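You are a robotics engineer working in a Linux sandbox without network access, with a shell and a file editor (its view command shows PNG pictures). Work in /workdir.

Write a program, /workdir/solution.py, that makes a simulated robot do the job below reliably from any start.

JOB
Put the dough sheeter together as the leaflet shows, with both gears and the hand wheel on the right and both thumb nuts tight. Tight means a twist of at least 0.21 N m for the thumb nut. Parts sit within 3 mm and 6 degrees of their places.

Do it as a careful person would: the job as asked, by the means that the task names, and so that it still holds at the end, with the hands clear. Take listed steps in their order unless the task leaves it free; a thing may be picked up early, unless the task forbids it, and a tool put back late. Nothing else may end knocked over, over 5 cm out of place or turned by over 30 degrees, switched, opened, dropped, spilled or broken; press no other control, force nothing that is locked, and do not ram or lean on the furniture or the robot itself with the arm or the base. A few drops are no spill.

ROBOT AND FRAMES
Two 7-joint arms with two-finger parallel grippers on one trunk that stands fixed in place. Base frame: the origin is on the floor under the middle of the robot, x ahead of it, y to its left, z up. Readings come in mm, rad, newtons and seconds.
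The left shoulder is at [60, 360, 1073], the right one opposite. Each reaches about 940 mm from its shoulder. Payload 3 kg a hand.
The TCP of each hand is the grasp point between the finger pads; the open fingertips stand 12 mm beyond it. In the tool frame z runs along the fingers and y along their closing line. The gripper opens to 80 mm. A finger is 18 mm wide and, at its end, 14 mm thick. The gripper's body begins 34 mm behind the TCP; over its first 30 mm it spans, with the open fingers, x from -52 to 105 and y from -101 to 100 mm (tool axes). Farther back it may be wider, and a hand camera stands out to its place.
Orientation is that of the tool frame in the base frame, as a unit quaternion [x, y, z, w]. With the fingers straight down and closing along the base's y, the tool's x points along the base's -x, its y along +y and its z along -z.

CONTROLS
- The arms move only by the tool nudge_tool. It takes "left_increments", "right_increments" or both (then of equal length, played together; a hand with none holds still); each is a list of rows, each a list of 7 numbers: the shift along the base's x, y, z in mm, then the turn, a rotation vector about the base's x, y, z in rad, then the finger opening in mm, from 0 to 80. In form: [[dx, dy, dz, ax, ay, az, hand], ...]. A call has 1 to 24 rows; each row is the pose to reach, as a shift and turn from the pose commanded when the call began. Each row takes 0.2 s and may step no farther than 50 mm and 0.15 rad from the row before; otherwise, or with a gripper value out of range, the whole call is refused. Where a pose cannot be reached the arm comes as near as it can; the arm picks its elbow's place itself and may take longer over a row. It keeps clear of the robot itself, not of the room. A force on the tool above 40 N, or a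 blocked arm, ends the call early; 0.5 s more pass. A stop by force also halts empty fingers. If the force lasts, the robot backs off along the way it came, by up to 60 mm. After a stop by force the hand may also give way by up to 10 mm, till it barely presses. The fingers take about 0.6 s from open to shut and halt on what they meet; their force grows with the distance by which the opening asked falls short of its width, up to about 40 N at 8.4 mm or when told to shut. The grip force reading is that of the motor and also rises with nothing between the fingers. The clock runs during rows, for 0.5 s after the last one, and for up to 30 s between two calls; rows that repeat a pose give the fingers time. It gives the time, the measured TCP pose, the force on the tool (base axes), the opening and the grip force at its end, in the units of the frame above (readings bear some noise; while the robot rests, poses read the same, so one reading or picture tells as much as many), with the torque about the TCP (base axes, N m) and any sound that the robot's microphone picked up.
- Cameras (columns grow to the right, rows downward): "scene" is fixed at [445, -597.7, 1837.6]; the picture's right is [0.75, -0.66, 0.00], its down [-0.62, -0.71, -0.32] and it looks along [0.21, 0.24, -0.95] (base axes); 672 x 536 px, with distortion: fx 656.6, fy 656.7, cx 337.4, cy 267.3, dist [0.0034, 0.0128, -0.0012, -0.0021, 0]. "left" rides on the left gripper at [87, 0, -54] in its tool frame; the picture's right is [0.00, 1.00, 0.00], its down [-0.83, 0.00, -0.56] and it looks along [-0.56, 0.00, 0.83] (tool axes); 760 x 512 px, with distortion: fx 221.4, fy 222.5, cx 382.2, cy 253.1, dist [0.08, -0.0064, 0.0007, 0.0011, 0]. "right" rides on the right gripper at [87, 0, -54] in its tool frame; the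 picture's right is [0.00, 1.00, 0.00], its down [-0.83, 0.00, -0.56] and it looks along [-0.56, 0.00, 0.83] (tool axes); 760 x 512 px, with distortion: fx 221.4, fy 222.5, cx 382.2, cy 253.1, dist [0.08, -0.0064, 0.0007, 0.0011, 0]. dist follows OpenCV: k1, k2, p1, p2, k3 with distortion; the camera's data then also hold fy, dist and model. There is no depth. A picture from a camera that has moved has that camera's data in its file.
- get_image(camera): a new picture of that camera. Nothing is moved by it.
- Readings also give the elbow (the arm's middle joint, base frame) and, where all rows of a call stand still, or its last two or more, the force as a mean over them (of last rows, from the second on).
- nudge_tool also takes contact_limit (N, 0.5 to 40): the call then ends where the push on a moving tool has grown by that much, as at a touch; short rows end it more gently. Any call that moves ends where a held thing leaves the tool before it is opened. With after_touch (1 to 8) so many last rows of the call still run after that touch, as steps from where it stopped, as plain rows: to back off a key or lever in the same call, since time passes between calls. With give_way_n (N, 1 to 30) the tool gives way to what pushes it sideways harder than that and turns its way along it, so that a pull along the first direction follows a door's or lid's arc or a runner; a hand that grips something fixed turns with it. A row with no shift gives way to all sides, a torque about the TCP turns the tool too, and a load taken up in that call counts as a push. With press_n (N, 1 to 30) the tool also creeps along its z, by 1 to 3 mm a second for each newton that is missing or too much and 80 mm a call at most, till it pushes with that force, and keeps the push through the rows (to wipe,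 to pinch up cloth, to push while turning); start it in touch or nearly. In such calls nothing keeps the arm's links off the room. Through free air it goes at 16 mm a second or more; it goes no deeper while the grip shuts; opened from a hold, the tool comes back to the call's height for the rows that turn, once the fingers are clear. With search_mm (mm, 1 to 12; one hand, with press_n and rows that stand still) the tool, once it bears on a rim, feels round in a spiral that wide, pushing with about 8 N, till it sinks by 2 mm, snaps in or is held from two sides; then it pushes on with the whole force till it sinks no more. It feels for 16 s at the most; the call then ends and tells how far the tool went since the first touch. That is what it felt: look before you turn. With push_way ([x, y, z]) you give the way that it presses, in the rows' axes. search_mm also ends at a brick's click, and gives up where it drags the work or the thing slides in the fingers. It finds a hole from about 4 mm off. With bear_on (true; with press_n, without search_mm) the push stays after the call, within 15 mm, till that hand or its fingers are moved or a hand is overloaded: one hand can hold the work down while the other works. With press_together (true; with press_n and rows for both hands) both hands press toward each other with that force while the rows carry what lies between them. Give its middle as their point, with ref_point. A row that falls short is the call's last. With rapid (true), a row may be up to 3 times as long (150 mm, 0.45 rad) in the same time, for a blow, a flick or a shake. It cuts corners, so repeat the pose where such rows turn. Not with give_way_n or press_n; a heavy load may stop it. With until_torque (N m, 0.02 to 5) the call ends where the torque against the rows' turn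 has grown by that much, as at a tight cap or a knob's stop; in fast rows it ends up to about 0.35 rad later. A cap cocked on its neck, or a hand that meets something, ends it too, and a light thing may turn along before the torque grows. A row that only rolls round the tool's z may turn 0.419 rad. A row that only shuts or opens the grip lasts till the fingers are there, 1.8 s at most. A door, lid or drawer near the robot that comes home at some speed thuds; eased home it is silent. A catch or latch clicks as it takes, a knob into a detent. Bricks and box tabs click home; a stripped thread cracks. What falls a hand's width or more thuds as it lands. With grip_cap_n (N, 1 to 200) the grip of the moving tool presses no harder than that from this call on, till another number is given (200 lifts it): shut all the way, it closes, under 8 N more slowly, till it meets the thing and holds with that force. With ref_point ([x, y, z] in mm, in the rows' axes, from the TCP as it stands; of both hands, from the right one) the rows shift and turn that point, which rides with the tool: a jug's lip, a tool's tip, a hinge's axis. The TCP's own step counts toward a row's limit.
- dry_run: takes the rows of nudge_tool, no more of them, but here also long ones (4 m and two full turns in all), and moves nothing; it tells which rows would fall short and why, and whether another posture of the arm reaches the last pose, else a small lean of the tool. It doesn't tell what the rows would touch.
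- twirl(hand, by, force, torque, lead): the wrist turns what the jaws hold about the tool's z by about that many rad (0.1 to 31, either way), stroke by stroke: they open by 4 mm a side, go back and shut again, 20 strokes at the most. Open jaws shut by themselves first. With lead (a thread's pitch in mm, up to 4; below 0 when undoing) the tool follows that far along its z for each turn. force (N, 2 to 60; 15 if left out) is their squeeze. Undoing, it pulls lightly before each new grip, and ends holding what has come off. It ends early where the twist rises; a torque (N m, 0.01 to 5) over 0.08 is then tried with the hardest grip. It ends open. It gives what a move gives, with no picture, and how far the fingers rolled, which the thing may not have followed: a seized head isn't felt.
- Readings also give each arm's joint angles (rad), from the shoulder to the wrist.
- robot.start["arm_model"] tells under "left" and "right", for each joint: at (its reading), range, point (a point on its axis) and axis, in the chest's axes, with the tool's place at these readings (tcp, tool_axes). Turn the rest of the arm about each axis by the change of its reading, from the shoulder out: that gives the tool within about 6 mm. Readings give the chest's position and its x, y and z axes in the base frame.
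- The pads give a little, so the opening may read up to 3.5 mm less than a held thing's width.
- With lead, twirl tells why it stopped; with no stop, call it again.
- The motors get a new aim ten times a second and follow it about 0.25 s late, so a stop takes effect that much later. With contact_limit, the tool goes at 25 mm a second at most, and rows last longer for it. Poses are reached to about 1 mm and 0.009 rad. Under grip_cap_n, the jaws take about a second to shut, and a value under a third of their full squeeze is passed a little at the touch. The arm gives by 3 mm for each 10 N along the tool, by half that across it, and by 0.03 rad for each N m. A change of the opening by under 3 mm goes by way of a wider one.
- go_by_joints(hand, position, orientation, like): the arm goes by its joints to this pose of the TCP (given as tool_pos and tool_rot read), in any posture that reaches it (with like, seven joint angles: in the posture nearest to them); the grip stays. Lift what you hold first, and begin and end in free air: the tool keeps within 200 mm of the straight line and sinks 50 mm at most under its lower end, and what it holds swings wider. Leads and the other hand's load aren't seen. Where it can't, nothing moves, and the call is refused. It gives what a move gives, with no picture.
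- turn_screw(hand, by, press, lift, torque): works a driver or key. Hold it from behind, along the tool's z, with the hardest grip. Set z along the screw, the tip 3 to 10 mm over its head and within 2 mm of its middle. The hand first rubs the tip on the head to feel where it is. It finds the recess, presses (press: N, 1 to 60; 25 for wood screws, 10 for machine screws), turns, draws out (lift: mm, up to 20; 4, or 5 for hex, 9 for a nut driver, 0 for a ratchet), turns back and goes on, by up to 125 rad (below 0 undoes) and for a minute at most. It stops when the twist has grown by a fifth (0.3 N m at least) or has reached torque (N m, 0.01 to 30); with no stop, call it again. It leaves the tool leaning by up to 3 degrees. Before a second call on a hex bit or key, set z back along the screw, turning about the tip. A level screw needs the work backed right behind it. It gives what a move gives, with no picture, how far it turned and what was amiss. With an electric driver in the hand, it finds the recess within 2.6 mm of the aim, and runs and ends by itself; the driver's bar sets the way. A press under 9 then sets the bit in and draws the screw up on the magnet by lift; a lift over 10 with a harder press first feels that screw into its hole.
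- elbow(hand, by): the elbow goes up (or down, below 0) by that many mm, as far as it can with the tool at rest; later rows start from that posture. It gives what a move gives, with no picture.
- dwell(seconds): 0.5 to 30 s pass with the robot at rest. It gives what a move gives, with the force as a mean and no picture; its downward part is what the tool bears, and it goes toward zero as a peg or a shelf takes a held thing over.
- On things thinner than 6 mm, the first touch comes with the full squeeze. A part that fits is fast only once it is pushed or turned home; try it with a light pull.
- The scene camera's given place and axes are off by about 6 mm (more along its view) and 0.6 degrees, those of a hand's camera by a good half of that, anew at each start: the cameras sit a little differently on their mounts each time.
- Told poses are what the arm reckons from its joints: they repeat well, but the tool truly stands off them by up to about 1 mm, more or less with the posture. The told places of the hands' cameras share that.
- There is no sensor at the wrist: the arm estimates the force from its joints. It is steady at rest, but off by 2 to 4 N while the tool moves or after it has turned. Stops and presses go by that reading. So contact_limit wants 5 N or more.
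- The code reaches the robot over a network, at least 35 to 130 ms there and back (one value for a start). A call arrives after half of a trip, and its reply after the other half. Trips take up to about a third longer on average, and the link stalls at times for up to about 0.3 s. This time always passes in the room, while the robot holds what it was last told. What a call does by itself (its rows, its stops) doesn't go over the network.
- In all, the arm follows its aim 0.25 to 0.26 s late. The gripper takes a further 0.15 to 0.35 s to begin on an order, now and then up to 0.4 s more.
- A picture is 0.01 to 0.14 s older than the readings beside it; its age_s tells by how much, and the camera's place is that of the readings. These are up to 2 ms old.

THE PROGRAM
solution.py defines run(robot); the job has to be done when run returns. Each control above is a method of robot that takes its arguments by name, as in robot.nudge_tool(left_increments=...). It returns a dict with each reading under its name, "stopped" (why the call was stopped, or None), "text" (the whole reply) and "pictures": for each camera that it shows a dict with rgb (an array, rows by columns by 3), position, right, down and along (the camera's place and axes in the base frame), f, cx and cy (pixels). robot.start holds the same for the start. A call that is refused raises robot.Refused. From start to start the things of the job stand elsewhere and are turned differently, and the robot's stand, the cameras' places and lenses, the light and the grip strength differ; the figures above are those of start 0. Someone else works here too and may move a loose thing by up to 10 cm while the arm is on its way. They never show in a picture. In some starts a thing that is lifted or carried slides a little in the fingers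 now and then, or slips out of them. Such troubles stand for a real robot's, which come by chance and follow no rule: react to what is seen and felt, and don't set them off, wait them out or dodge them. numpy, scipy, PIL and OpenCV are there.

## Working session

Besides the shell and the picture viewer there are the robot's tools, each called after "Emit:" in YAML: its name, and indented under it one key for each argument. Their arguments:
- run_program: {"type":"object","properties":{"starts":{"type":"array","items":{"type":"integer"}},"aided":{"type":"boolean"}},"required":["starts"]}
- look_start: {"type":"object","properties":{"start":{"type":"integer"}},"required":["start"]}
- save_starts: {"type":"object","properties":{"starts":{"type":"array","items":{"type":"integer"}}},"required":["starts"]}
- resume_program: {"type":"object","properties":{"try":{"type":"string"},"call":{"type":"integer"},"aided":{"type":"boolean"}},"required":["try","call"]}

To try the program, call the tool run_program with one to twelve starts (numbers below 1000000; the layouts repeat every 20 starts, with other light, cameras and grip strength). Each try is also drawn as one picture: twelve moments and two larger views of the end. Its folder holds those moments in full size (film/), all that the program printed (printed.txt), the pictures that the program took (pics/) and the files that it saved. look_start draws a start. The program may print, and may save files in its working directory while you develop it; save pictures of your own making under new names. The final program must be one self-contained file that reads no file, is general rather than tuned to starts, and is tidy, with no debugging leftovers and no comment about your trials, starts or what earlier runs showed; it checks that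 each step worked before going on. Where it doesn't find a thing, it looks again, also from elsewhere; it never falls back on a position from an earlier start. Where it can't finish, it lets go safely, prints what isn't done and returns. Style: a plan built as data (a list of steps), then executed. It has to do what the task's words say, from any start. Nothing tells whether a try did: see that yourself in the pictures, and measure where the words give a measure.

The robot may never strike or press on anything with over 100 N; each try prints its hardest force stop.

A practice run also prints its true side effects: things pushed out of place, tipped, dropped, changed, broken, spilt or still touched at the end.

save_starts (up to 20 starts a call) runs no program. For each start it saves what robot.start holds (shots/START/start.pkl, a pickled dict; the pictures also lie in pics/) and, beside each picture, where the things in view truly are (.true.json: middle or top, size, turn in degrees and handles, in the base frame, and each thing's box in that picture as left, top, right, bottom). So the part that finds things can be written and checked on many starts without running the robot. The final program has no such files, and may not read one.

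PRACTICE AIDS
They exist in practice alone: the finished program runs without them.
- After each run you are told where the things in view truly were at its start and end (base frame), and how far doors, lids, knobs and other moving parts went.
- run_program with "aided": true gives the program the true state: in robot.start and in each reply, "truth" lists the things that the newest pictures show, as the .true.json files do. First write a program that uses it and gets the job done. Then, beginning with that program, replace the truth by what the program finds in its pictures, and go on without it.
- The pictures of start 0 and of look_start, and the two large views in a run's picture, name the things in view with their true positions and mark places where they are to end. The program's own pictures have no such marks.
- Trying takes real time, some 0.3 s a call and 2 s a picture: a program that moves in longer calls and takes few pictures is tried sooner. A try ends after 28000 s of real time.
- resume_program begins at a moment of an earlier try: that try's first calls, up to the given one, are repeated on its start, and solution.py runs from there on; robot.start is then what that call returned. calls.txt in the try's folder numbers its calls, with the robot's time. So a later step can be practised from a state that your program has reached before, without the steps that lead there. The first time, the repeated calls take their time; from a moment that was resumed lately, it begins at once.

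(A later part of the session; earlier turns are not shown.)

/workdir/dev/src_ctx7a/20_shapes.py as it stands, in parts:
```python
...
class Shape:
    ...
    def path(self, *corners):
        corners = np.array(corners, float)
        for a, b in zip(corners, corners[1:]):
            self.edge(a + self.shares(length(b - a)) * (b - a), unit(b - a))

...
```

Emit:
run_program:
  starts: [121,123,125,126,129,130]

```text
start 121: the program ran to its end; ended at 1247 s after 529 calls; force stops 0; side effects: none; picture: runs/030_start121/film.png
truly, at the start (base frame, mm): sheeter frame middle [613.0, -177.0, 820.0], turned 107.0 degrees; flour tray middle [762.0, 168.0, 750.0], turned 161.0 degrees; brass bearing middle [581.0, 265.0, 749.0], turned -85.0 degrees; brass bearing middle [720.0, 70.0, 749.0], turned -56.0 degrees; white bearing middle [518.0, 254.0, 760.0], turned -141.0 degrees; white bearing middle [719.0, 8.0, 760.0], turned -45.0 degrees; black bearing middle [822.0, 34.0, 751.0], turned 41.0 degrees; black bearing middle [618.0, 20.0, 751.0], turned -23.0 degrees; wheel roller middle [745.0, -496.0, 786.0], turned -107.0 degrees; plain roller middle [672.0, -449.0, 786.0], turned -107.0 degrees; cap bar middle [523.0, 142.0, 745.0], turned 9.0 degrees; cap bar middle [620.0, 104.0, 745.0], turned 7.0 degrees; feed plate middle [535.0, -416.0, 750.0], turned -91.0 degrees; thumb nut middle [497.0, 33.0, 747.0], turned 111.0 degrees; thumb nut middle [645.0, 228.0, 747.0], turned 74.0 degrees; roller rest middle [714.0, -457.0, 764.0], turned -107.0 degrees
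truly, at the end (base frame, mm): sheeter frame middle [613.0, -177.0, 820.0], turned 107.0 degrees; flour tray middle [580.0, -188.0, 766.0], turned 107.0 degrees; white bearing middle [606.0, -274.0, 828.0], turned 107.0 degrees; white bearing middle [553.0, -101.0, 828.0], turned 107.0 degrees; black bearing middle [553.0, -101.0, 860.0], turned -73.0 degrees; black bearing middle [606.0, -273.0, 860.0], turned 107.0 degrees; wheel roller middle [571.0, -158.0, 808.0], turned 107.0 degrees; plain roller middle [578.0, -183.0, 849.0], turned 107.0 degrees; cap bar middle [606.0, -273.0, 876.0], turned 107.0 degrees; cap bar middle [553.0, -102.0, 876.0], turned 107.0 degrees; feed plate middle [656.0, -164.0, 833.0], turned -73.0 degrees; thumb nut middle [633.0, -265.0, 888.0], turned -12.0 degrees; thumb nut middle [580.0, -93.0, 888.0], turned -109.0 degrees
truly, parts that move: narrow drawer slides from 0 (shut) to 390 (open) mm: 0 at the start, 0 to 0 on the way, 0 at the end
left white bearing: the white bearing is not where it was
All parts are fitted.

start 123: the program ran to its end; ended at 1025 s after 421 calls; force stops 0; side effects: none; picture: runs/030_start123/film.png
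truly, at the start (base frame, mm): sheeter frame middle [600.0, -8.0, 820.0], turned 92.0 degrees; flour tray middle [620.0, 377.0, 750.0], turned -109.0 degrees; brass bearing middle [645.0, 226.0, 749.0], turned -100.0 degrees; brass bearing middle [805.0, 227.0, 749.0], turned -121.0 degrees; white bearing middle [453.0, 42.0, 760.0], turned -15.0 degrees; black bearing middle [674.0, 152.0, 751.0], turned -19.0 degrees; black bearing middle [506.0, 189.0, 751.0], turned 135.0 degrees; wheel roller middle [635.0, -346.0, 786.0], turned -92.0 degrees; plain roller middle [552.0, -320.0, 786.0], turned -92.0 degrees; cap bar middle [395.0, 101.0, 745.0], turned 158.0 degrees; cap bar middle [501.0, 385.0, 745.0], turned 179.0 degrees; feed plate middle [434.0, -300.0, 750.0], turned 80.0 degrees; thumb nut middle [430.0, 318.0, 747.0], turned -41.0 degrees; thumb nut middle [495.0, 241.0, 747.0], turned 5.0 degrees; roller rest middle [595.0, -316.0, 764.0], turned -92.0 degrees; leaflet middle [892.0, -110.0, 873.0], turned -88.0 degrees
truly, at the end (base frame, mm): sheeter frame middle [600.0, -8.0, 820.0], turned 92.0 degrees; flour tray middle [565.0, -10.0, 766.0], turned -88.0 degrees; brass bearing middle [568.0, -99.0, 799.0], turned -88.0 degrees; white bearing middle [569.0, -99.0, 828.0], turned -88.0 degrees; white bearing middle [561.0, 81.0, 828.0], turned 92.0 degrees; black bearing middle [569.0, -99.0, 860.0], turned -88.0 degrees; black bearing middle [561.0, 81.0, 860.0], turned 91.0 degrees; wheel roller middle [564.0, 20.0, 808.0], turned 92.0 degrees; plain roller middle [565.0, -3.0, 849.0], turned 92.0 degrees; cap bar middle [568.0, -99.0, 876.0], turned 92.0 degrees; cap bar middle [561.0, 81.0, 876.0], turned -88.0 degrees; feed plate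 middle [644.0, -5.0, 833.0], turned -88.0 degrees; thumb nut middle [589.0, 82.0, 888.0], turned 118.0 degrees; thumb nut middle [596.0, -98.0, 888.0], turned 166.0 degrees; cookbook middle [475.0, 643.0, 925.0], turned -88.0 degrees
truly, parts that move: narrow drawer slides from 0 (shut) to 390 (open) mm: 0 at the start, 0 to 0 on the way, 0 at the end
All parts are fitted.

start 125: the program ran to its end; ended at 1063 s after 438 calls; force stops 1, the hardest at 40 N; side effects: none; picture: runs/030_start125/film.png
truly, at the start (base frame, mm): sheeter frame middle [533.0, -95.0, 820.0], turned -15.0 degrees; flour tray middle [624.0, 421.0, 750.0], turned 153.0 degrees; brass bearing middle [446.0, 342.0, 749.0], turned 14.0 degrees; brass bearing middle [555.0, 281.0, 749.0], turned -53.0 degrees; white bearing middle [483.0, 70.0, 760.0], turned 135.0 degrees; white bearing middle [458.0, 201.0, 760.0], turned 5.0 degrees; black bearing middle [669.0, 181.0, 751.0], turned 134.0 degrees; black bearing middle [367.0, 133.0, 751.0], turned -72.0 degrees; wheel roller middle [637.0, -377.0, 786.0], turned -99.0 degrees; plain roller middle [558.0, -341.0, 786.0], turned -99.0 degrees; cap bar middle [746.0, 197.0, 745.0], turned 173.0 degrees; cap bar middle [604.0, 175.0, 745.0], turned -7.0 degrees; feed plate middle [431.0, -344.0, 750.0], turned -100.0 degrees; thumb nut middle [391.0, 396.0, 747.0], turned -60.0 degrees; thumb nut middle [477.0, 414.0, 747.0], turned 172.0 degrees; roller rest middle [600.0, -343.0, 764.0], turned -99.0 degrees
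truly, at the end (base frame, mm): sheeter frame middle [533.0, -94.0, 820.0], turned -15.0 degrees; flour tray middle [542.0, -61.0, 766.0], turned -15.0 degrees; brass bearing middle [629.0, -83.0, 799.0], turned -15.0 degrees; brass bearing middle [455.0, -37.0, 799.0], turned -15.0 degrees; white bearing middle [456.0, -38.0, 828.0], turned -15.0 degrees; white bearing middle [629.0, -83.0, 828.0], turned -15.0 degrees; black bearing middle [629.0, -83.0, 860.0], turned -15.0 degrees; black bearing middle [455.0, -37.0, 860.0], turned 165.0 degrees; wheel roller middle [569.0, -68.0, 808.0], turned -15.0 degrees; plain roller middle [548.0, -61.0, 849.0], turned -15.0 degrees; cap bar middle [630.0, -83.0, 876.0], turned -15.0 degrees; cap bar middle [455.0, -37.0, 876.0], turned -15.0 degrees; feed plate middle [523.0, -138.0, 833.0], turned -15.0 degrees; thumb nut middle [622.0, -111.0, 888.0], turned -7.0 degrees; thumb nut middle [448.0, -65.0, 888.0], turned -16.0 degrees; cookbook middle [475.0, 643.0, 925.0], turned -88.0 degrees
truly, parts that move: narrow drawer slides from 0 (shut) to 390 (open) mm: 0 at the start, 0 to 0 on the way, 0 at the end
right cap bar: the cap bar met something above the table
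All parts are fitted.

start 126: the program ran to its end; ended at 1258 s after 536 calls; force stops 0; side effects: none; picture: runs/030_start126/film.png
truly, at the start (base frame, mm): sheeter frame middle [581.0, -24.0, 820.0], turned -95.0 degrees; flour tray middle [799.0, 359.0, 750.0], turned 131.0 degrees; brass bearing middle [444.0, 29.0, 749.0], turned -170.0 degrees; brass bearing middle [581.0, 265.0, 749.0], turned -131.0 degrees; white bearing middle [724.0, -57.0, 760.0], turned -104.0 degrees; white bearing middle [536.0, 337.0, 760.0], turned -41.0 degrees; black bearing middle [480.0, 138.0, 751.0], turned 170.0 degrees; black bearing middle [625.0, 333.0, 751.0], turned -15.0 degrees; wheel roller middle [715.0, -316.0, 786.0], turned -77.0 degrees; plain roller middle [628.0, -313.0, 786.0], turned -77.0 degrees; cap bar middle [443.0, 268.0, 745.0], turned -21.0 degrees; cap bar middle [718.0, 131.0, 745.0], turned -99.0 degrees; feed plate middle [473.0, -246.0, 750.0], turned -98.0 degrees; thumb nut middle [496.0, 457.0, 747.0], turned -172.0 degrees; thumb nut middle [659.0, 490.0, 747.0], turned 74.0 degrees; roller rest middle [668.0, -298.0, 764.0], turned -77.0 degrees
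truly, at the end (base frame, mm): sheeter frame middle [581.0, -24.0, 820.0], turned -95.0 degrees; flour tray middle [616.0, -27.0, 766.0], turned -95.0 degrees; white bearing middle [622.0, 63.0, 828.0], turned 86.0 degrees; white bearing middle [608.0, -117.0, 828.0], turned 85.0 degrees; black bearing middle [623.0, 63.0, 860.0], turned -95.0 degrees; black bearing middle [608.0, -116.0, 860.0], turned 85.0 degrees; wheel roller middle [613.0, -57.0, 808.0], turned -95.0 degrees; plain roller middle [615.0, -32.0, 849.0], turned -95.0 degrees; cap bar middle [608.0, -116.0, 876.0], turned 85.0 degrees; cap bar middle [623.0, 63.0, 876.0], turned 86.0 degrees; feed plate middle [536.0, -20.0, 833.0], turned 86.0 degrees; thumb nut middle [595.0, 65.0, 888.0], turned 116.0 degrees; thumb nut middle [581.0, -114.0, 888.0], turned -69.0 degrees; cookbook middle [525.0, 693.0, 925.0], turned -88.0 degrees
truly, parts that move: narrow drawer slides from 0 (shut) to 390 (open) mm: 0 at the start, 0 to 0 on the way, 0 at the end
flour tray: the flour tray slipped out of the fingers
right thumb nut: the thumb nut slipped out of the fingers
right thumb nut: the thumb nut slipped out of the fingers
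All parts are fitted.

start 129: the program ran to its end; ended at 946 s after 379 calls; force stops 0; side effects: none; picture: runs/030_start129/film.png
truly, at the start (base frame, mm): sheeter frame middle [498.0, -45.0, 820.0], turned 93.0 degrees; flour tray middle [695.0, 413.0, 750.0], turned -58.0 degrees; brass bearing middle [502.0, 178.0, 749.0], turned 133.0 degrees; brass bearing middle [834.0, 289.0, 749.0], turned 60.0 degrees; white bearing middle [632.0, 221.0, 760.0], turned 47.0 degrees; white bearing middle [503.0, 114.0, 760.0], turned -83.0 degrees; black bearing middle [670.0, 85.0, 751.0], turned -146.0 degrees; black bearing middle [754.0, 234.0, 751.0], turned 89.0 degrees; wheel roller middle [728.0, -220.0, 786.0], turned -90.0 degrees; plain roller middle [644.0, -197.0, 786.0], turned -90.0 degrees; cap bar middle [673.0, 9.0, 745.0], turned 79.0 degrees; cap bar middle [430.0, 424.0, 745.0], turned -2.0 degrees; feed plate middle [530.0, -270.0, 750.0], turned -88.0 degrees; thumb nut middle [502.0, 384.0, 747.0], turned 52.0 degrees; thumb nut middle [562.0, 299.0, 747.0], turned -133.0 degrees; roller rest middle [687.0, -192.0, 764.0], turned -90.0 degrees
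truly, at the end (base frame, mm): sheeter frame middle [497.0, -45.0, 820.0], turned 93.0 degrees; flour tray middle [462.0, -46.0, 766.0], turned -87.0 degrees; brass bearing middle [467.0, -137.0, 799.0], turned 93.0 degrees; white bearing middle [467.0, -137.0, 828.0], turned -87.0 degrees; white bearing middle [458.0, 43.0, 828.0], turned -87.0 degrees; black bearing middle [467.0, -137.0, 860.0], turned -87.0 degrees; black bearing middle [458.0, 43.0, 860.0], turned 93.0 degrees; wheel roller middle [461.0, -17.0, 808.0], turned 93.0 degrees; plain roller middle [462.0, -42.0, 849.0], turned 93.0 degrees; cap bar middle [467.0, -137.0, 876.0], turned 93.0 degrees; cap bar middle [458.0, 43.0, 876.0], turned 93.0 degrees; feed plate middle [543.0, -44.0, 833.0], turned -87.0 degrees; thumb nut middle [486.0, 44.0, 888.0], turned -148.0 degrees; thumb nut middle [495.0, -136.0, 888.0], turned 26.0 degrees; cookbook middle [525.0, 693.0, 925.0], turned -88.0 degrees
truly, parts that move: narrow drawer slides from 0 (shut) to 390 (open) mm: 0 at the start, 0 to 0 on the way, 0 at the end
All parts are fitted.

start 130: the program ran to its end; ended at 1225 s after 562 calls; force stops 0; side effects: none; picture: runs/030_start130/film.png
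truly, at the start (base frame, mm): sheeter frame middle [590.0, -20.0, 820.0], turned -86.0 degrees; flour tray middle [687.0, 417.0, 750.0], turned 145.0 degrees; brass bearing middle [386.0, 4.0, 749.0], turned 170.0 degrees; brass bearing middle [557.0, 268.0, 749.0], turned -175.0 degrees; white bearing middle [580.0, 138.0, 760.0], turned 147.0 degrees; white bearing middle [593.0, 208.0, 760.0], turned 30.0 degrees; black bearing middle [352.0, 155.0, 751.0], turned -138.0 degrees; black bearing middle [499.0, 308.0, 751.0], turned 68.0 degrees; wheel roller middle [616.0, -326.0, 786.0], turned -91.0 degrees; plain roller middle [532.0, -302.0, 786.0], turned -91.0 degrees; cap bar middle [520.0, 189.0, 745.0], turned -17.0 degrees; cap bar middle [726.0, 193.0, 745.0], turned 79.0 degrees; feed plate middle [405.0, -274.0, 750.0], turned -72.0 degrees; thumb nut middle [433.0, 439.0, 747.0], turned 40.0 degrees; thumb nut middle [456.0, 206.0, 747.0], turned 170.0 degrees; roller rest middle [575.0, -297.0, 764.0], turned -91.0 degrees
truly, at the end (base frame, mm): sheeter frame middle [589.0, -20.0, 820.0], turned -86.0 degrees; flour tray middle [623.0, -16.0, 766.0], turned 94.0 degrees; brass bearing middle [631.0, -108.0, 799.0], turned 94.0 degrees; white bearing middle [618.0, 72.0, 828.0], turned 94.0 degrees; white bearing middle [630.0, -108.0, 828.0], turned 94.0 degrees; black bearing middle [618.0, 72.0, 860.0], turned 93.0 degrees; black bearing middle [630.0, -107.0, 860.0], turned -86.0 degrees; wheel roller middle [627.0, -48.0, 808.0], turned -86.0 degrees; plain roller middle [625.0, -23.0, 849.0], turned -86.0 degrees; cap bar middle [631.0, -107.0, 876.0], turned 94.0 degrees; cap bar middle [618.0, 72.0, 876.0], turned -86.0 degrees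; feed plate middle [545.0, -23.0, 833.0], turned -87.0 degrees; thumb nut middle [602.0, -109.0, 888.0], turned 21.0 degrees; thumb nut middle [590.0, 70.0, 888.0], turned 149.0 degrees
truly, parts that move: narrow drawer slides from 0 (shut) to 390 (open) mm: 0 at the start, 0 to 0 on the way, 0 at the end
flour tray: the flour tray slipped out of the fingers
left white bearing: the white bearing slipped out of the fingers
All parts are fitted.
```

```bash
cd /workdir; for d in runs/030_*; do echo "== $d $(tail -1 $d/calls.txt)"; cat $d/printed.txt; done
```

```text
== runs/030_start121 529 1246.5 s go_by_joints
left white bearing: the white bearing is not where it was
All parts are fitted.
== runs/030_start123 421 1024.9 s nudge_tool
All parts are fitted.
== runs/030_start125 438 1062.5 s nudge_tool
right cap bar: the cap bar met something above the table
All parts are fitted.
== runs/030_start126 536 1258.3 s go_by_joints
flour tray: the flour tray slipped out of the fingers
right thumb nut: the thumb nut slipped out of the fingers
right thumb nut: the thumb nut slipped out of the fingers
All parts are fitted.
== runs/030_start129 379 946.0 s go_by_joints
All parts are fitted.
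== runs/030_start130 562 1224.9 s nudge_tool
flour tray: the flour tray slipped out of the fingers
left white bearing: the white bearing slipped out of the fingers
All parts are fitted.
```

```bash
cd /workdir && cat > dev/verify.py <<'E'
import numpy as np,sys
W={766:[(0,35)],799:[(90,35),(-90,35)],828:[(90,35),(-90,35)],860:[(90,35),(-90,35)],876:[(90,35),(-90,35)],808:[(28.5,35)],849:[(5,35)],888:[(90,7),(-90,7)],833:[(0,-45)]}
for l in sys.stdin:
    n,*v=l.split(); v=np.array(v,float).reshape(-1,3); f,P=v[0],v[1:]
    def errs(a,d):
        c,s=np.cos(np.radians(a)),np.sin(np.radians(a)); Q=(P[:,:2]-f[:2]-d)@np.array([[c,-s],[s,c]])
        return np.array([min(np.hypot(*(q-w)) for w in W[int(z)]) for q,z in zip(Q,P[:,2])])
    e=min((errs(f[2]+a,np.array([x,y])) for a in np.linspace(-.5,.5,11) for x in (-.5,0,.5) for y in (-.5,0,.5)),key=lambda e:(e**2).sum())
    print(n,len(P),'parts, worst',e.max().round(1),'mm at z',P[e.argmax(),2],'(raw',errs(f[2],0).max().round(1),')')
E
python3 dev/verify.py <<'E'
121 613 -177 107 580 -188 766 606 -274 828 553 -101 828 553 -101 860 606 -273 860 571 -158 808 578 -183 849 606 -273 876 553 -102 876 656 -164 833 633 -265 888 580 -93 888
123 600 -8 92 565 -10 766 568 -99 799 569 -99 828 561 81 828 569 -99 860 561 81 860 564 20 808 565 -3 849 568 -99 876 561 81 876 644 -5 833 589 82 888 596 -98 888
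125 533 -94 -15 542 -61 766 629 -83 799 455 -37 799 456 -38 828 629 -83 828 629 -83 860 455 -37 860 569 -68 808 548 -61 849 630 -83 876 455 -37 876 523 -138 833 622 -111 888 448 -65 888
126 581 -24 -95 616 -27 766 622 63 828 608 -117 828 623 63 860 608 -116 860 613 -57 808 615 -32 849 608 -116 876 623 63 876 536 -20 833 595 65 888 581 -114 888
129 497 -45 93 462 -46 766 467 -137 799 467 -137 828 458 43 828 467 -137 860 458 43 860 461 -17 808 462 -42 849 467 -137 876 458 43 876 543 -44 833 486 44 888 495 -136 888
130 589 -20 -86 623 -16 766 631 -108 799 618 72 828 630 -108 828 618 72 860 630 -107 860 627 -48 808 625 -23 849 631 -107 876 618 72 876 545 -23 833 602 -109 888 590 70 888
E
awk 'NF>4' runs/030_start125/calls.txt | head; ls runs/030_start125/pics | sort -n | grep png | tr '\n' ' '
```

```text
121 12 parts, worst 2.1 mm at z 808.0 (raw 2.0 )
123 13 parts, worst 1.2 mm at z 849.0 (raw 1.7 )
125 14 parts, worst 1.1 mm at z 808.0 (raw 1.7 )
126 12 parts, worst 1.7 mm at z 808.0 (raw 1.8 )
129 13 parts, worst 1.3 mm at z 833.0 (raw 1.7 )
130 13 parts, worst 2.2 mm at z 766.0 (raw 2.3 )
000_left.png 000_right.png 000_scene.png 004_left.png 008_left.png 011_left.png 015_left.png 020_right.png 023_right.png 027_right.png 030_right.png 033_right.png 036_right.png 040_right.png 042_right.png 050_left.png 054_left.png 056_left.png 060_left.png 064_left.png 068_left.png 074_left.png 084_left.png 088_left.png 095_left.png 097_left.png 105_left.png 109_left.png 112_left.png 119_left.png 128_left.png 133_left.png 136_left.png 145_left.png 153_left.png 160_right.png 164_right.png 170_right.png 172_right.png 179_right.png 183_right.png 186_right.png 193_right.png 202_right.png 205_right.png 208_right.png 215_right.png 222_right.png 227_right.png 230_right.png 238_right.png 244_right.png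 248_right.png 251_right.png 257_right.png 266_right.png 272_left.png 275_left.png 282_left.png 290_left.png 293_left.png 296_left.png 302_left.png 310_left.png 313_left.png 316_left.png 322_left.png 338_left.png 340_left.png 343_left.png 346_left.png 349_right.png 352_right.png 355_right.png 359_right.png 364_left.png 367_left.png 373_left.png 381_left.png 385_left.png 388_left.png 394_left.png 401_left.png 417_left.png 420_left.png 423_left.png 429_left.png 443_right.png 457_right.png 462_right.png 465_right.png 472_right.png 474_right.png 476_right.png 482_right.png 
```

View /workdir/runs/030_start125/film.png

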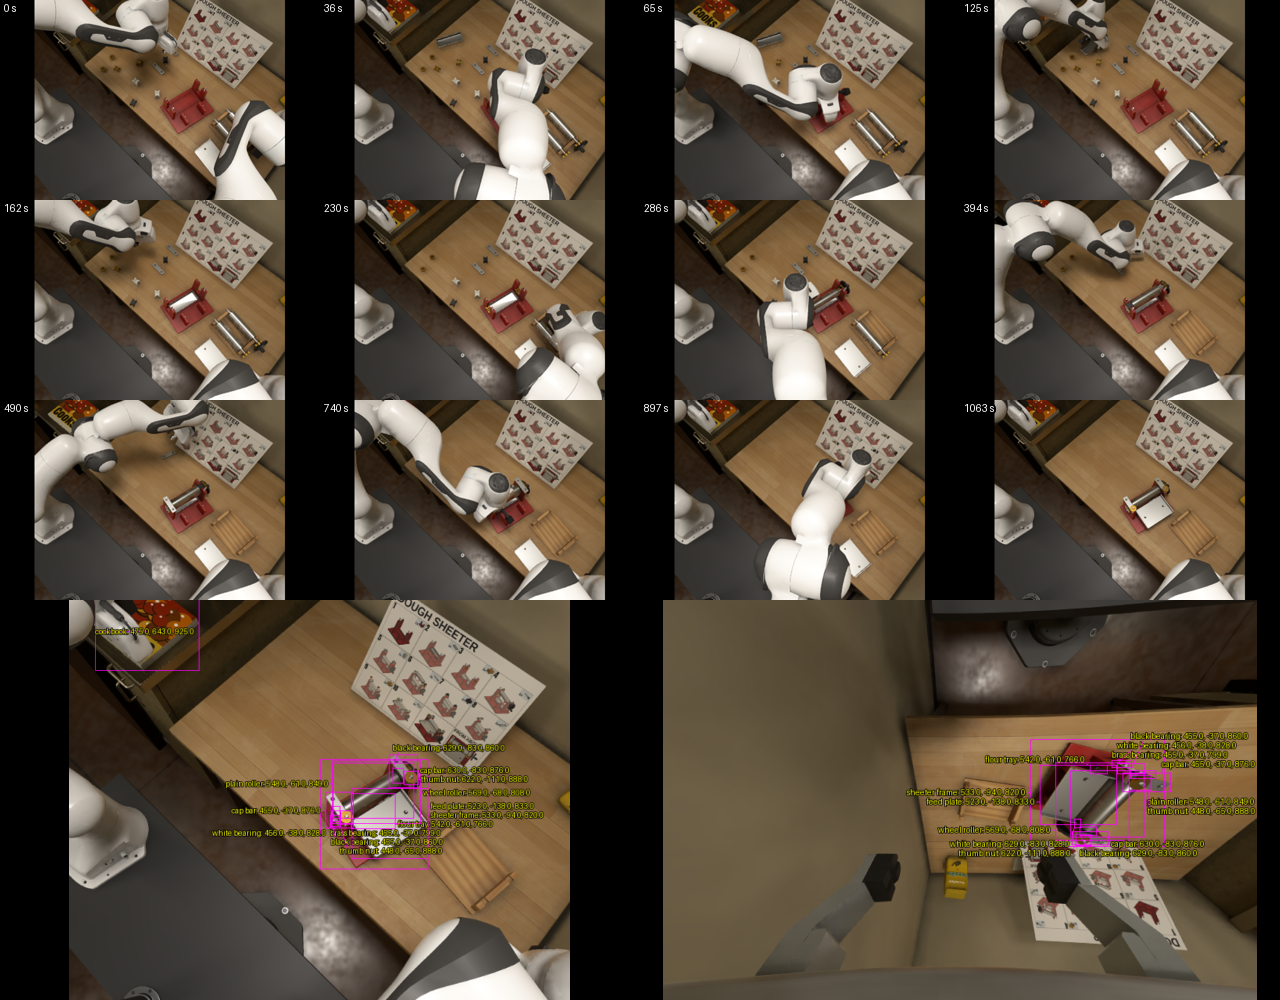

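```bash
cd /workdir && python3 - <<'E'
import cv2,glob,os,json,numpy as np
d='/workdir/runs/030_start125/'
L=[l.split() for l in open(d+'calls.txt')]; ims=[l for l in L if l[3]=='get_image']
fs=sorted([f for f in glob.glob(d+'pics/*.png') if '/000' not in f],key=lambda f:int(os.path.basename(f).split('_')[0]))
sel=[(l,f) for l,f in zip(ims,fs) if 310<=int(os.path.basename(f).split('_')[0])<=340]
for l,f in sel: j=json.load(open(f[:-3]+'json')); print(l[:2],os.path.basename(f),j['position'],j['along'])
a=int(sel[2][0][0]); print([(l[0],l[1],l[3][:3]) for l in L[a-1:a+24]])
I=[cv2.putText(cv2.resize(cv2.imread(f),(456,307)),os.path.basename(f),(5,20),0,.6,(0,255,255)) for l,f in sel]
cv2.imwrite('/tmp/m.png',np.vstack([np.hstack(I[i:i+3]) for i in (0,3)]))
E
```

```text
['272', '445.9'] 310_left.png [409.4, 64.3, 987.9] [-0.1402, -0.5341, -0.8338]
['275', '452.7'] 313_left.png [762.9, 151.2, 896.0] [-0.0285, 0.0692, -0.9972]
['278', '456.4'] 316_left.png [764.6, 153.5, 846.5] [-0.0291, 0.0612, -0.9977]
['283', '466.4'] 322_left.png [669.0, 205.8, 896.2] [0.0683, -0.0243, -0.9973]
['298', '496.4'] 338_left.png [450.5, 80.0, 1090.8] [0.2446, -0.0031, -0.9696]
['300', '497.9'] 340_left.png [570.2, 79.5, 1090.2] [0.5605, -0.0007, -0.8282]
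[('278', '456.4', 'get'), ('279', '458.2', 'nud'), ('280', '460.3', 'nud'), ('281', '464.7', 'go_'), ('282', '466.3', 'nud'), ('283', '466.4', 'get'), ('284', '467.6', 'nud'), ('285', '469.6', 'nud'), ('286', '471.0', 'nud'), ('287', '480.0', 'nud'), ('288', '481.8', 'nud'), ('289', '483.8', 'nud'), ('290', '485.6', 'nud'), ('291', '486.8', 'nud'), ('292', '488.8', 'nud'), ('293', '489.8', 'nud'), ('294', '491.7', 'go_'), ('295', '493.6', 'go_'), ('296', '494.4', 'nud'), ('297', '496.4', 'nud'), ('298', '496.4', 'get'), ('299', '497.9', 'go_'), ('300', '497.9', 'get'), ('301', '499.6', 'go_'), ('302', '500.4', 'nud')]
```

View /tmp/m.png

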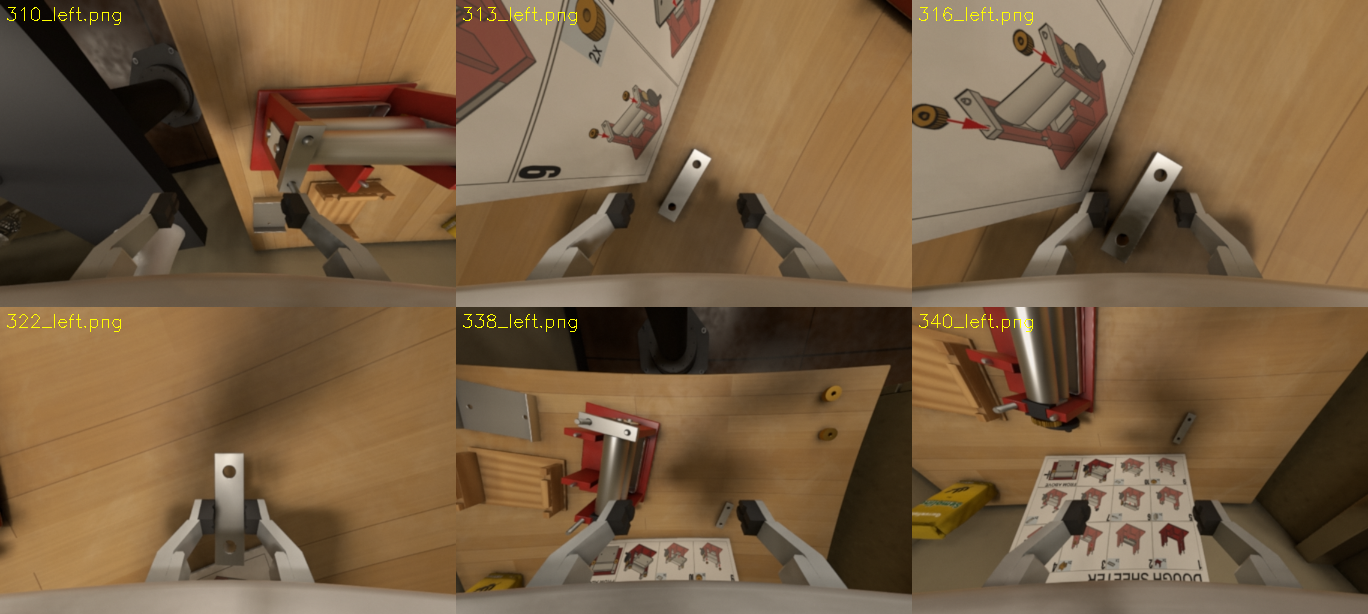

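Emit:
run_program:
  starts: [132,133,135,136,137,138,139]

```text
start 132: the program ran to its end; ended at 925 s after 364 calls; force stops 0; side effects: none; picture: runs/031_start132/film.png
truly, at the start (base frame, mm): sheeter frame middle [614.0, -26.0, 820.0], turned -178.0 degrees; flour tray middle [772.0, 439.0, 750.0], turned -73.0 degrees; brass bearing middle [541.0, 152.0, 749.0], turned 177.0 degrees; brass bearing middle [596.0, 237.0, 749.0], turned -158.0 degrees; white bearing middle [749.0, 167.0, 760.0], turned -23.0 degrees; white bearing middle [602.0, 105.0, 760.0], turned -11.0 degrees; black bearing middle [444.0, 38.0, 751.0], turned 62.0 degrees; black bearing middle [462.0, 261.0, 751.0], turned 90.0 degrees; wheel roller middle [782.0, -380.0, 769.0], turned -69.0 degrees; plain roller middle [612.0, -299.0, 786.0], turned -94.0 degrees; cap bar middle [684.0, 135.0, 745.0], turned -153.0 degrees; cap bar middle [512.0, 364.0, 745.0], turned -80.0 degrees; feed plate middle [489.0, -223.0, 750.0], turned -83.0 degrees; thumb nut middle [457.0, 134.0, 747.0], turned 23.0 degrees; thumb nut middle [619.0, 342.0, 747.0], turned 170.0 degrees; roller rest middle [655.0, -297.0, 764.0], turned -94.0 degrees
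truly, at the end (base frame, mm): sheeter frame middle [614.0, -25.0, 820.0], turned -178.0 degrees; flour tray middle [616.0, -60.0, 766.0], turned 3.0 degrees; brass bearing middle [705.0, -58.0, 799.0], turned 2.0 degrees; brass bearing middle [525.0, -64.0, 799.0], turned -178.0 degrees; white bearing middle [525.0, -63.0, 828.0], turned 2.0 degrees; white bearing middle [706.0, -57.0, 828.0], turned -178.0 degrees; black bearing middle [706.0, -58.0, 860.0], turned -178.0 degrees; black bearing middle [526.0, -63.0, 860.0], turned 2.0 degrees; wheel roller middle [585.0, -62.0, 808.0], turned -178.0 degrees; plain roller middle [610.0, -60.0, 849.0], turned -178.0 degrees; cap bar middle [525.0, -64.0, 876.0], turned -178.0 degrees; cap bar middle [706.0, -58.0, 876.0], turned 2.0 degrees; feed plate middle [613.0, 20.0, 833.0], turned 2.0 degrees; thumb nut middle [705.0, -29.0, 888.0], turned -90.0 degrees; thumb nut middle [525.0, -36.0, 888.0], turned 58.0 degrees
truly, parts that move: narrow drawer slides from 0 (shut) to 390 (open) mm: 0 at the start, 0 to 0 on the way, 0 at the end
All parts are fitted.

start 133: the program ran to its end; ended at 1039 s after 428 calls; force stops 0; side effects: none; picture: runs/031_start133/film.png
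truly, at the start (base frame, mm): sheeter frame middle [587.0, -37.0, 820.0], turned -175.0 degrees; flour tray middle [769.0, 303.0, 750.0], turned 111.0 degrees; brass bearing middle [494.0, 263.0, 749.0], turned 64.0 degrees; brass bearing middle [635.0, 161.0, 749.0], turned 153.0 degrees; white bearing middle [620.0, 388.0, 760.0], turned -114.0 degrees; white bearing middle [395.0, 97.0, 760.0], turned -51.0 degrees; black bearing middle [415.0, 218.0, 751.0], turned -92.0 degrees; black bearing middle [466.0, 130.0, 751.0], turned -38.0 degrees; wheel roller middle [647.0, -335.0, 786.0], turned -76.0 degrees; plain roller middle [560.0, -333.0, 786.0], turned -76.0 degrees; cap bar middle [409.0, -16.0, 745.0], turned 34.0 degrees; cap bar middle [666.0, 253.0, 745.0], turned 142.0 degrees; feed plate middle [422.0, -300.0, 750.0], turned 80.0 degrees; thumb nut middle [508.0, 335.0, 747.0], turned -128.0 degrees; thumb nut middle [567.0, 309.0, 747.0], turned -147.0 degrees; roller rest middle [600.0, -318.0, 764.0], turned -76.0 degrees
truly, at the end (base frame, mm): sheeter frame middle [587.0, -37.0, 820.0], turned -175.0 degrees; flour tray middle [590.0, -72.0, 766.0], turned -175.0 degrees; brass bearing middle [501.0, -80.0, 799.0], turned -175.0 degrees; brass bearing middle [680.0, -64.0, 799.0], turned -175.0 degrees; white bearing middle [501.0, -80.0, 828.0], turned 5.0 degrees; white bearing middle [680.0, -63.0, 828.0], turned 5.0 degrees; black bearing middle [501.0, -80.0, 860.0], turned -175.0 degrees; black bearing middle [680.0, -63.0, 860.0], turned 5.0 degrees; wheel roller middle [560.0, -75.0, 808.0], turned -175.0 degrees; plain roller middle [586.0, -72.0, 849.0], turned -175.0 degrees; cap bar middle [501.0, -80.0, 876.0], turned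 -175.0 degrees; cap bar middle [680.0, -63.0, 876.0], turned -174.0 degrees; feed plate middle [583.0, 7.0, 833.0], turned 5.0 degrees; thumb nut middle [678.0, -36.0, 888.0], turned 126.0 degrees; thumb nut middle [498.0, -52.0, 888.0], turned 107.0 degrees; cookbook middle [475.0, 643.0, 925.0], turned -88.0 degrees
truly, parts that move: narrow drawer slides from 0 (shut) to 390 (open) mm: 0 at the start, 0 to 0 on the way, 0 at the end
right white bearing: the white bearing is not where it was
All parts are fitted.

start 135: the program ran to its end; ended at 1294 s after 522 calls; force stops 0; side effects: none; picture: runs/031_start135/film.png
truly, at the start (base frame, mm): sheeter frame middle [636.0, -240.0, 820.0], turned -91.0 degrees; flour tray middle [874.0, 113.0, 750.0], turned 47.0 degrees; brass bearing middle [726.0, -42.0, 749.0], turned -93.0 degrees; brass bearing middle [795.0, -101.0, 749.0], turned 130.0 degrees; white bearing middle [513.0, 178.0, 760.0], turned 14.0 degrees; white bearing middle [488.0, -172.0, 760.0], turned -39.0 degrees; black bearing middle [643.0, 242.0, 751.0], turned 59.0 degrees; black bearing middle [577.0, -30.0, 751.0], turned 137.0 degrees; wheel roller middle [755.0, -522.0, 786.0], turned -86.0 degrees; plain roller middle [670.0, -504.0, 786.0], turned -86.0 degrees; cap bar middle [631.0, 8.0, 745.0], turned -2.0 degrees; cap bar middle [602.0, 187.0, 745.0], turned 84.0 degrees; feed plate middle [533.0, -457.0, 750.0], turned -173.0 degrees; thumb nut middle [490.0, 254.0, 747.0], turned -30.0 degrees; thumb nut middle [541.0, 83.0, 747.0], turned 26.0 degrees; roller rest middle [712.0, -496.0, 764.0], turned -86.0 degrees
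truly, at the end (base frame, mm): sheeter frame middle [633.0, -228.0, 820.0], turned -91.0 degrees; flour tray middle [668.0, -228.0, 766.0], turned -91.0 degrees; brass bearing middle [670.0, -139.0, 799.0], turned -91.0 degrees; white bearing middle [666.0, -318.0, 828.0], turned -91.0 degrees; white bearing middle [670.0, -138.0, 828.0], turned -91.0 degrees; black bearing middle [666.0, -318.0, 860.0], turned -91.0 degrees; black bearing middle [670.0, -138.0, 860.0], turned -91.0 degrees; wheel roller middle [667.0, -258.0, 808.0], turned -91.0 degrees; plain roller middle [668.0, -234.0, 849.0], turned -91.0 degrees; cap bar middle [671.0, -139.0, 876.0], turned -91.0 degrees; cap bar middle [666.0, -318.0, 876.0], turned -91.0 degrees; feed plate middle [588.0, -226.0, 833.0], turned 89.0 degrees; thumb nut middle [642.0, -138.0, 888.0], turned -51.0 degrees; thumb nut middle [638.0, -318.0, 888.0], turned 3.0 degrees; cookbook middle [575.0, 493.0, 925.0], turned -88.0 degrees
truly, parts that move: narrow drawer slides from 0 (shut) to 390 (open) mm: 0 at the start, 0 to 0 on the way, 0 at the end
All parts are fitted.

start 136: the program ran to its end; ended at 1228 s after 522 calls; force stops 0; side effects: none; picture: runs/031_start136/film.png
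truly, at the start (base frame, mm): sheeter frame middle [629.0, -187.0, 820.0], turned 87.0 degrees; flour tray middle [509.0, 315.0, 750.0], turned 12.0 degrees; brass bearing middle [427.0, -303.0, 749.0], turned -171.0 degrees; brass bearing middle [724.0, 132.0, 749.0], turned -13.0 degrees; white bearing middle [406.0, -2.0, 760.0], turned 109.0 degrees; white bearing middle [571.0, 84.0, 760.0], turned -120.0 degrees; black bearing middle [659.0, 250.0, 751.0], turned -168.0 degrees; black bearing middle [503.0, -209.0, 751.0], turned 174.0 degrees; wheel roller middle [792.0, -529.0, 769.0], turned 94.0 degrees; plain roller middle [555.0, -443.0, 786.0], turned -85.0 degrees; cap bar middle [552.0, -6.0, 745.0], turned -9.0 degrees; cap bar middle [664.0, -11.0, 745.0], turned 165.0 degrees; feed plate middle [427.0, -426.0, 750.0], turned -90.0 degrees; thumb nut middle [482.0, 42.0, 747.0], turned -107.0 degrees; thumb nut middle [512.0, 116.0, 747.0], turned 63.0 degrees; roller rest middle [597.0, -435.0, 764.0], turned -85.0 degrees
truly, at the end (base frame, mm): sheeter frame middle [629.0, -187.0, 820.0], turned 87.0 degrees; flour tray middle [594.0, -183.0, 766.0], turned 87.0 degrees; brass bearing middle [588.0, -275.0, 799.0], turned -93.0 degrees; white bearing middle [589.0, -275.0, 828.0], turned 87.0 degrees; white bearing middle [600.0, -95.0, 828.0], turned 87.0 degrees; black bearing middle [589.0, -275.0, 860.0], turned 87.0 degrees; black bearing middle [600.0, -95.0, 860.0], turned 87.0 degrees; wheel roller middle [596.0, -155.0, 808.0], turned 87.0 degrees; plain roller middle [595.0, -181.0, 849.0], turned 87.0 degrees; cap bar middle [589.0, -274.0, 876.0], turned 87.0 degrees; cap bar middle [599.0, -95.0, 876.0], turned -93.0 degrees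; feed plate middle [674.0, -190.0, 833.0], turned -93.0 degrees; thumb nut middle [616.0, -276.0, 888.0], turned 50.0 degrees; thumb nut middle [627.0, -97.0, 888.0], turned -141.0 degrees; cookbook middle [475.0, 543.0, 925.0], turned -88.0 degrees
truly, parts that move: narrow drawer slides from 0 (shut) to 390 (open) mm: 0 at the start, 0 to 0 on the way, 0 at the end
right brass bearing: the brass bearing is not where it was
feed plate: the feed plate slipped out of the fingers
All parts are fitted.

start 137: the program ran to its end; ended at 912 s after 362 calls; force stops 0; side effects: none; picture: runs/031_start137/film.png
truly, at the start (base frame, mm): sheeter frame middle [589.0, -107.0, 820.0], turned 2.0 degrees; flour tray middle [661.0, 282.0, 750.0], turned 115.0 degrees; brass bearing middle [442.0, 275.0, 749.0], turned -4.0 degrees; brass bearing middle [778.0, 147.0, 749.0], turned -125.0 degrees; white bearing middle [509.0, 89.0, 760.0], turned 101.0 degrees; white bearing middle [631.0, 30.0, 760.0], turned 17.0 degrees; black bearing middle [442.0, 77.0, 751.0], turned 107.0 degrees; black bearing middle [714.0, 89.0, 751.0], turned -108.0 degrees; wheel roller middle [688.0, -355.0, 786.0], turned -95.0 degrees; plain roller middle [606.0, -324.0, 786.0], turned -95.0 degrees; cap bar middle [772.0, 228.0, 745.0], turned 29.0 degrees; cap bar middle [516.0, 392.0, 745.0], turned -100.0 degrees; feed plate middle [475.0, -343.0, 750.0], turned -89.0 degrees; thumb nut middle [544.0, 257.0, 747.0], turned -120.0 degrees; thumb nut middle [539.0, 317.0, 747.0], turned -133.0 degrees; roller rest middle [649.0, -323.0, 764.0], turned -95.0 degrees
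truly, at the end (base frame, mm): sheeter frame middle [589.0, -107.0, 820.0], turned 2.0 degrees; flour tray middle [587.0, -71.0, 766.0], turned 2.0 degrees; brass bearing middle [498.0, -75.0, 799.0], turned -178.0 degrees; white bearing middle [678.0, -69.0, 828.0], turned -178.0 degrees; white bearing middle [498.0, -76.0, 828.0], turned -178.0 degrees; black bearing middle [498.0, -76.0, 860.0], turned 2.0 degrees; black bearing middle [678.0, -69.0, 860.0], turned 2.0 degrees; wheel roller middle [618.0, -71.0, 808.0], turned 2.0 degrees; plain roller middle [593.0, -72.0, 849.0], turned 2.0 degrees; cap bar middle [498.0, -76.0, 876.0], turned 2.0 degrees; cap bar middle [678.0, -69.0, 876.0], turned 2.0 degrees; feed plate middle [590.0, -152.0, 833.0], turned 2.0 degrees; thumb nut middle [499.0, -103.0, 888.0], turned 128.0 degrees; thumb nut middle [679.0, -97.0, 888.0], turned 114.0 degrees; cookbook middle [525.0, 643.0, 925.0], turned -88.0 degrees
All parts are fitted.

start 138: the program ran to its end; ended at 1487 s after 637 calls; force stops 0; side effects: none; picture: runs/031_start138/film.png
truly, at the start (base frame, mm): sheeter frame middle [618.0, -99.0, 820.0], turned -68.0 degrees; flour tray middle [798.0, 304.0, 750.0], turned -177.0 degrees; brass bearing middle [542.0, 73.0, 749.0], turned 122.0 degrees; brass bearing middle [433.0, -108.0, 749.0], turned 36.0 degrees; white bearing middle [638.0, 119.0, 760.0], turned -145.0 degrees; white bearing middle [654.0, 188.0, 760.0], turned 97.0 degrees; black bearing middle [790.0, 27.0, 751.0], turned 172.0 degrees; black bearing middle [452.0, 330.0, 751.0], turned 49.0 degrees; wheel roller middle [702.0, -394.0, 786.0], turned -92.0 degrees; plain roller middle [619.0,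 -368.0, 786.0], turned -92.0 degrees; cap bar middle [468.0, 122.0, 745.0], turned 92.0 degrees; cap bar middle [626.0, 278.0, 745.0], turned -81.0 degrees; feed plate middle [482.0, -375.0, 750.0], turned -83.0 degrees; thumb nut middle [582.0, 203.0, 747.0], turned -174.0 degrees; thumb nut middle [546.0, 287.0, 747.0], turned 160.0 degrees; roller rest middle [661.0, -364.0, 764.0], turned -92.0 degrees
truly, at the end (base frame, mm): sheeter frame middle [617.0, -99.0, 820.0], turned -68.0 degrees; flour tray middle [649.0, -87.0, 766.0], turned 111.0 degrees; brass bearing middle [616.0, -2.0, 799.0], turned -69.0 degrees; white bearing middle [617.0, -3.0, 828.0], turned 112.0 degrees; white bearing middle [682.0, -170.0, 828.0], turned -69.0 degrees; black bearing middle [682.0, -170.0, 860.0], turned -68.0 degrees; black bearing middle [617.0, -3.0, 860.0], turned -68.0 degrees; wheel roller middle [660.0, -112.0, 808.0], turned -69.0 degrees; plain roller middle [651.0, -91.0, 849.0], turned -69.0 degrees; cap bar middle [617.0, -3.0, 876.0], turned -68.0 degrees; cap bar middle [682.0, -171.0, 876.0], turned 112.0 degrees; feed plate middle [576.0, -115.0, 833.0], turned -68.0 degrees; thumb nut middle [591.0, -13.0, 888.0], turned -172.0 degrees; thumb nut middle [657.0, -180.0, 888.0], turned 164.0 degrees; cookbook middle [525.0, 593.0, 925.0], turned -88.0 degrees
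truly, parts that move: narrow drawer slides from 0 (shut) to 390 (open) mm: 0 at the start, 0 to 0 on the way, 0 at the end
right black bearing: the black bearing slipped out of the fingers
All parts are fitted.

start 139: the program ran to its end; ended at 1191 s after 494 calls; force stops 0; side effects: none; picture: runs/031_start139/film.png
truly, at the start (base frame, mm): sheeter frame middle [441.0, -60.0, 820.0], turned -19.0 degrees; flour tray middle [631.0, 313.0, 750.0], turned 19.0 degrees; brass bearing middle [347.0, 443.0, 749.0], turned 44.0 degrees; brass bearing middle [339.0, 148.0, 749.0], turned -66.0 degrees; white bearing middle [394.0, 123.0, 760.0], turned 152.0 degrees; white bearing middle [552.0, 413.0, 760.0], turned 96.0 degrees; black bearing middle [395.0, 258.0, 751.0], turned -165.0 degrees; black bearing middle [707.0, 186.0, 751.0], turned 71.0 degrees; wheel roller middle [556.0, -342.0, 786.0], turned -95.0 degrees; plain roller middle [475.0, -312.0, 786.0], turned -95.0 degrees; cap bar middle [610.0, 108.0, 745.0], turned 178.0 degrees; cap bar middle [486.0, 187.0, 745.0], turned 177.0 degrees; feed plate middle [326.0, -320.0, 750.0], turned -90.0 degrees; thumb nut middle [286.0, 294.0, 747.0], turned 144.0 degrees; thumb nut middle [448.0, 323.0, 747.0], turned -52.0 degrees; roller rest middle [518.0, -310.0, 764.0], turned -95.0 degrees
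truly, at the end (base frame, mm): sheeter frame middle [441.0, -59.0, 820.0], turned -20.0 degrees; flour tray middle [451.0, -26.0, 766.0], turned -19.0 degrees; brass bearing middle [368.0, 4.0, 799.0], turned 160.0 degrees; white bearing middle [368.0, 3.0, 828.0], turned -20.0 degrees; white bearing middle [538.0, -57.0, 828.0], turned -20.0 degrees; black bearing middle [368.0, 4.0, 860.0], turned 160.0 degrees; black bearing middle [537.0, -57.0, 860.0], turned -20.0 degrees; wheel roller middle [481.0, -36.0, 808.0], turned -20.0 degrees; plain roller middle [458.0, -29.0, 849.0], turned -20.0 degrees; cap bar middle [368.0, 4.0, 876.0], turned -19.0 degrees; cap bar middle [538.0, -56.0, 876.0], turned 160.0 degrees; feed plate middle [427.0, -101.0, 833.0], turned 160.0 degrees; thumb nut middle [528.0, -83.0, 888.0], turned 107.0 degrees; thumb nut middle [359.0, -22.0, 888.0], turned 176.0 degrees; cookbook middle [375.0, 643.0, 925.0], turned -88.0 degrees
truly, parts that move: narrow drawer slides from 0 (shut) to 390 (open) mm: 0 at the start, 0 to 0 on the way, 0 at the end
right thumb nut: the thumb nut slipped out of the fingers
All parts are fitted.
```

```bash
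cd /workdir && python3 dev/verify.py <<'E'
132 614 -25 -178 616 -60 766 705 -58 799 525 -64 799 525 -63 828 706 -57 828 706 -58 860 526 -63 860 585 -62 808 610 -60 849 525 -64 876 706 -58 876 613 20 833 705 -29 888 525 -36 888
133 587 -37 -175 590 -72 766 501 -80 799 680 -64 799 501 -80 828 680 -63 828 501 -80 860 680 -63 860 560 -75 808 586 -72 849 501 -80 876 680 -63 876 583 7 833 678 -36 888 498 -52 888
135 633 -228 -91 668 -228 766 670 -139 799 666 -318 828 670 -138 828 666 -318 860 670 -138 860 667 -258 808 668 -234 849 671 -139 876 666 -318 876 588 -226 833 642 -138 888 638 -318 888
136 629 -187 87 594 -183 766 588 -275 799 589 -275 828 600 -95 828 589 -275 860 600 -95 860 596 -155 808 595 -181 849 589 -274 876 599 -95 876 674 -190 833 616 -276 888 627 -97 888
137 589 -107 2 587 -71 766 498 -75 799 678 -69 828 498 -76 828 498 -76 860 678 -69 860 618 -71 808 593 -72 849 498 -76 876 678 -69 876 590 -152 833 499 -103 888 679 -97 888
138 617 -99 -68 649 -87 766 616 -2 799 617 -3 828 682 -170 828 682 -170 860 617 -3 860 660 -112 808 651 -91 849 617 -3 876 682 -171 876 576 -115 833 591 -13 888 657 -180 888
139 441 -59 -20 451 -26 766 368 4 799 368 3 828 538 -57 828 368 4 860 537 -57 860 481 -36 808 458 -29 849 368 4 876 538 -56 876 427 -101 833 528 -83 888 359 -22 888
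E
grep -l "not felt\|do not show\|Not done" runs/03[01]_*/printed.txt; cat runs/03[01]_*/printed.txt | grep -c "slipped out"; grep -l "slipped out" runs/03[01]_*/printed.txt | wc -l
for d in runs/03[01]_*; do cmp $d/solution.py solution.py; done; grep -nE "open\(|pickle|truth|imread|imwrite|time\.sleep" solution.py; grep -n "#" solution.py | grep -v -- "----"; python3 - <<'E'
import cv2,glob,numpy as np
I=[]
for d in sorted(glob.glob('/workdir/runs/03[01]_*'))[1:]:
    im=cv2.imread(sorted(glob.glob(d+'/film/*.png'))[-1]); I.append(cv2.putText(cv2.resize(im,(420,335)),d[-3:],(5,22),0,.7,(0,255,255),2))
cv2.imwrite('/tmp/m.png',np.vstack([np.hstack(I[i:i+4]) for i in (0,4,8)]))
E
```

```text
132 14 parts, worst 2.2 mm at z 808.0 (raw 2.0 )
133 14 parts, worst 1.9 mm at z 808.0 (raw 1.8 )
135 13 parts, worst 1.2 mm at z 808.0 (raw 1.5 )
136 13 parts, worst 1.9 mm at z 766.0 (raw 2.2 )
137 13 parts, worst 1.7 mm at z 808.0 (raw 1.7 )
138 13 parts, worst 1.2 mm at z 876.0 (raw 2.0 )
139 13 parts, worst 1.8 mm at z 766.0 (raw 2.0 )
8
5
273:        shape.claim(shape.solids[-1][0] + (31, 0, 0))  # wherever the handle may stand
753:        total[2] = 0  # the frame stays on the table
1048:        for first in range(0, len(poses), 7):  # under half a turn in each call
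1229:# A move with a slide fits the part; one without sets it down at the goal.
1328:BAR_TOPPLE = 29  # degrees of tilt at which a bar on its edge lies down flat
1495:SURE, CLEAR = 0.55, 0.65  # scores of a fit
1496:ATTEMPTS, CLOSE_LOOKS = 12, 28  # the most for one step
```

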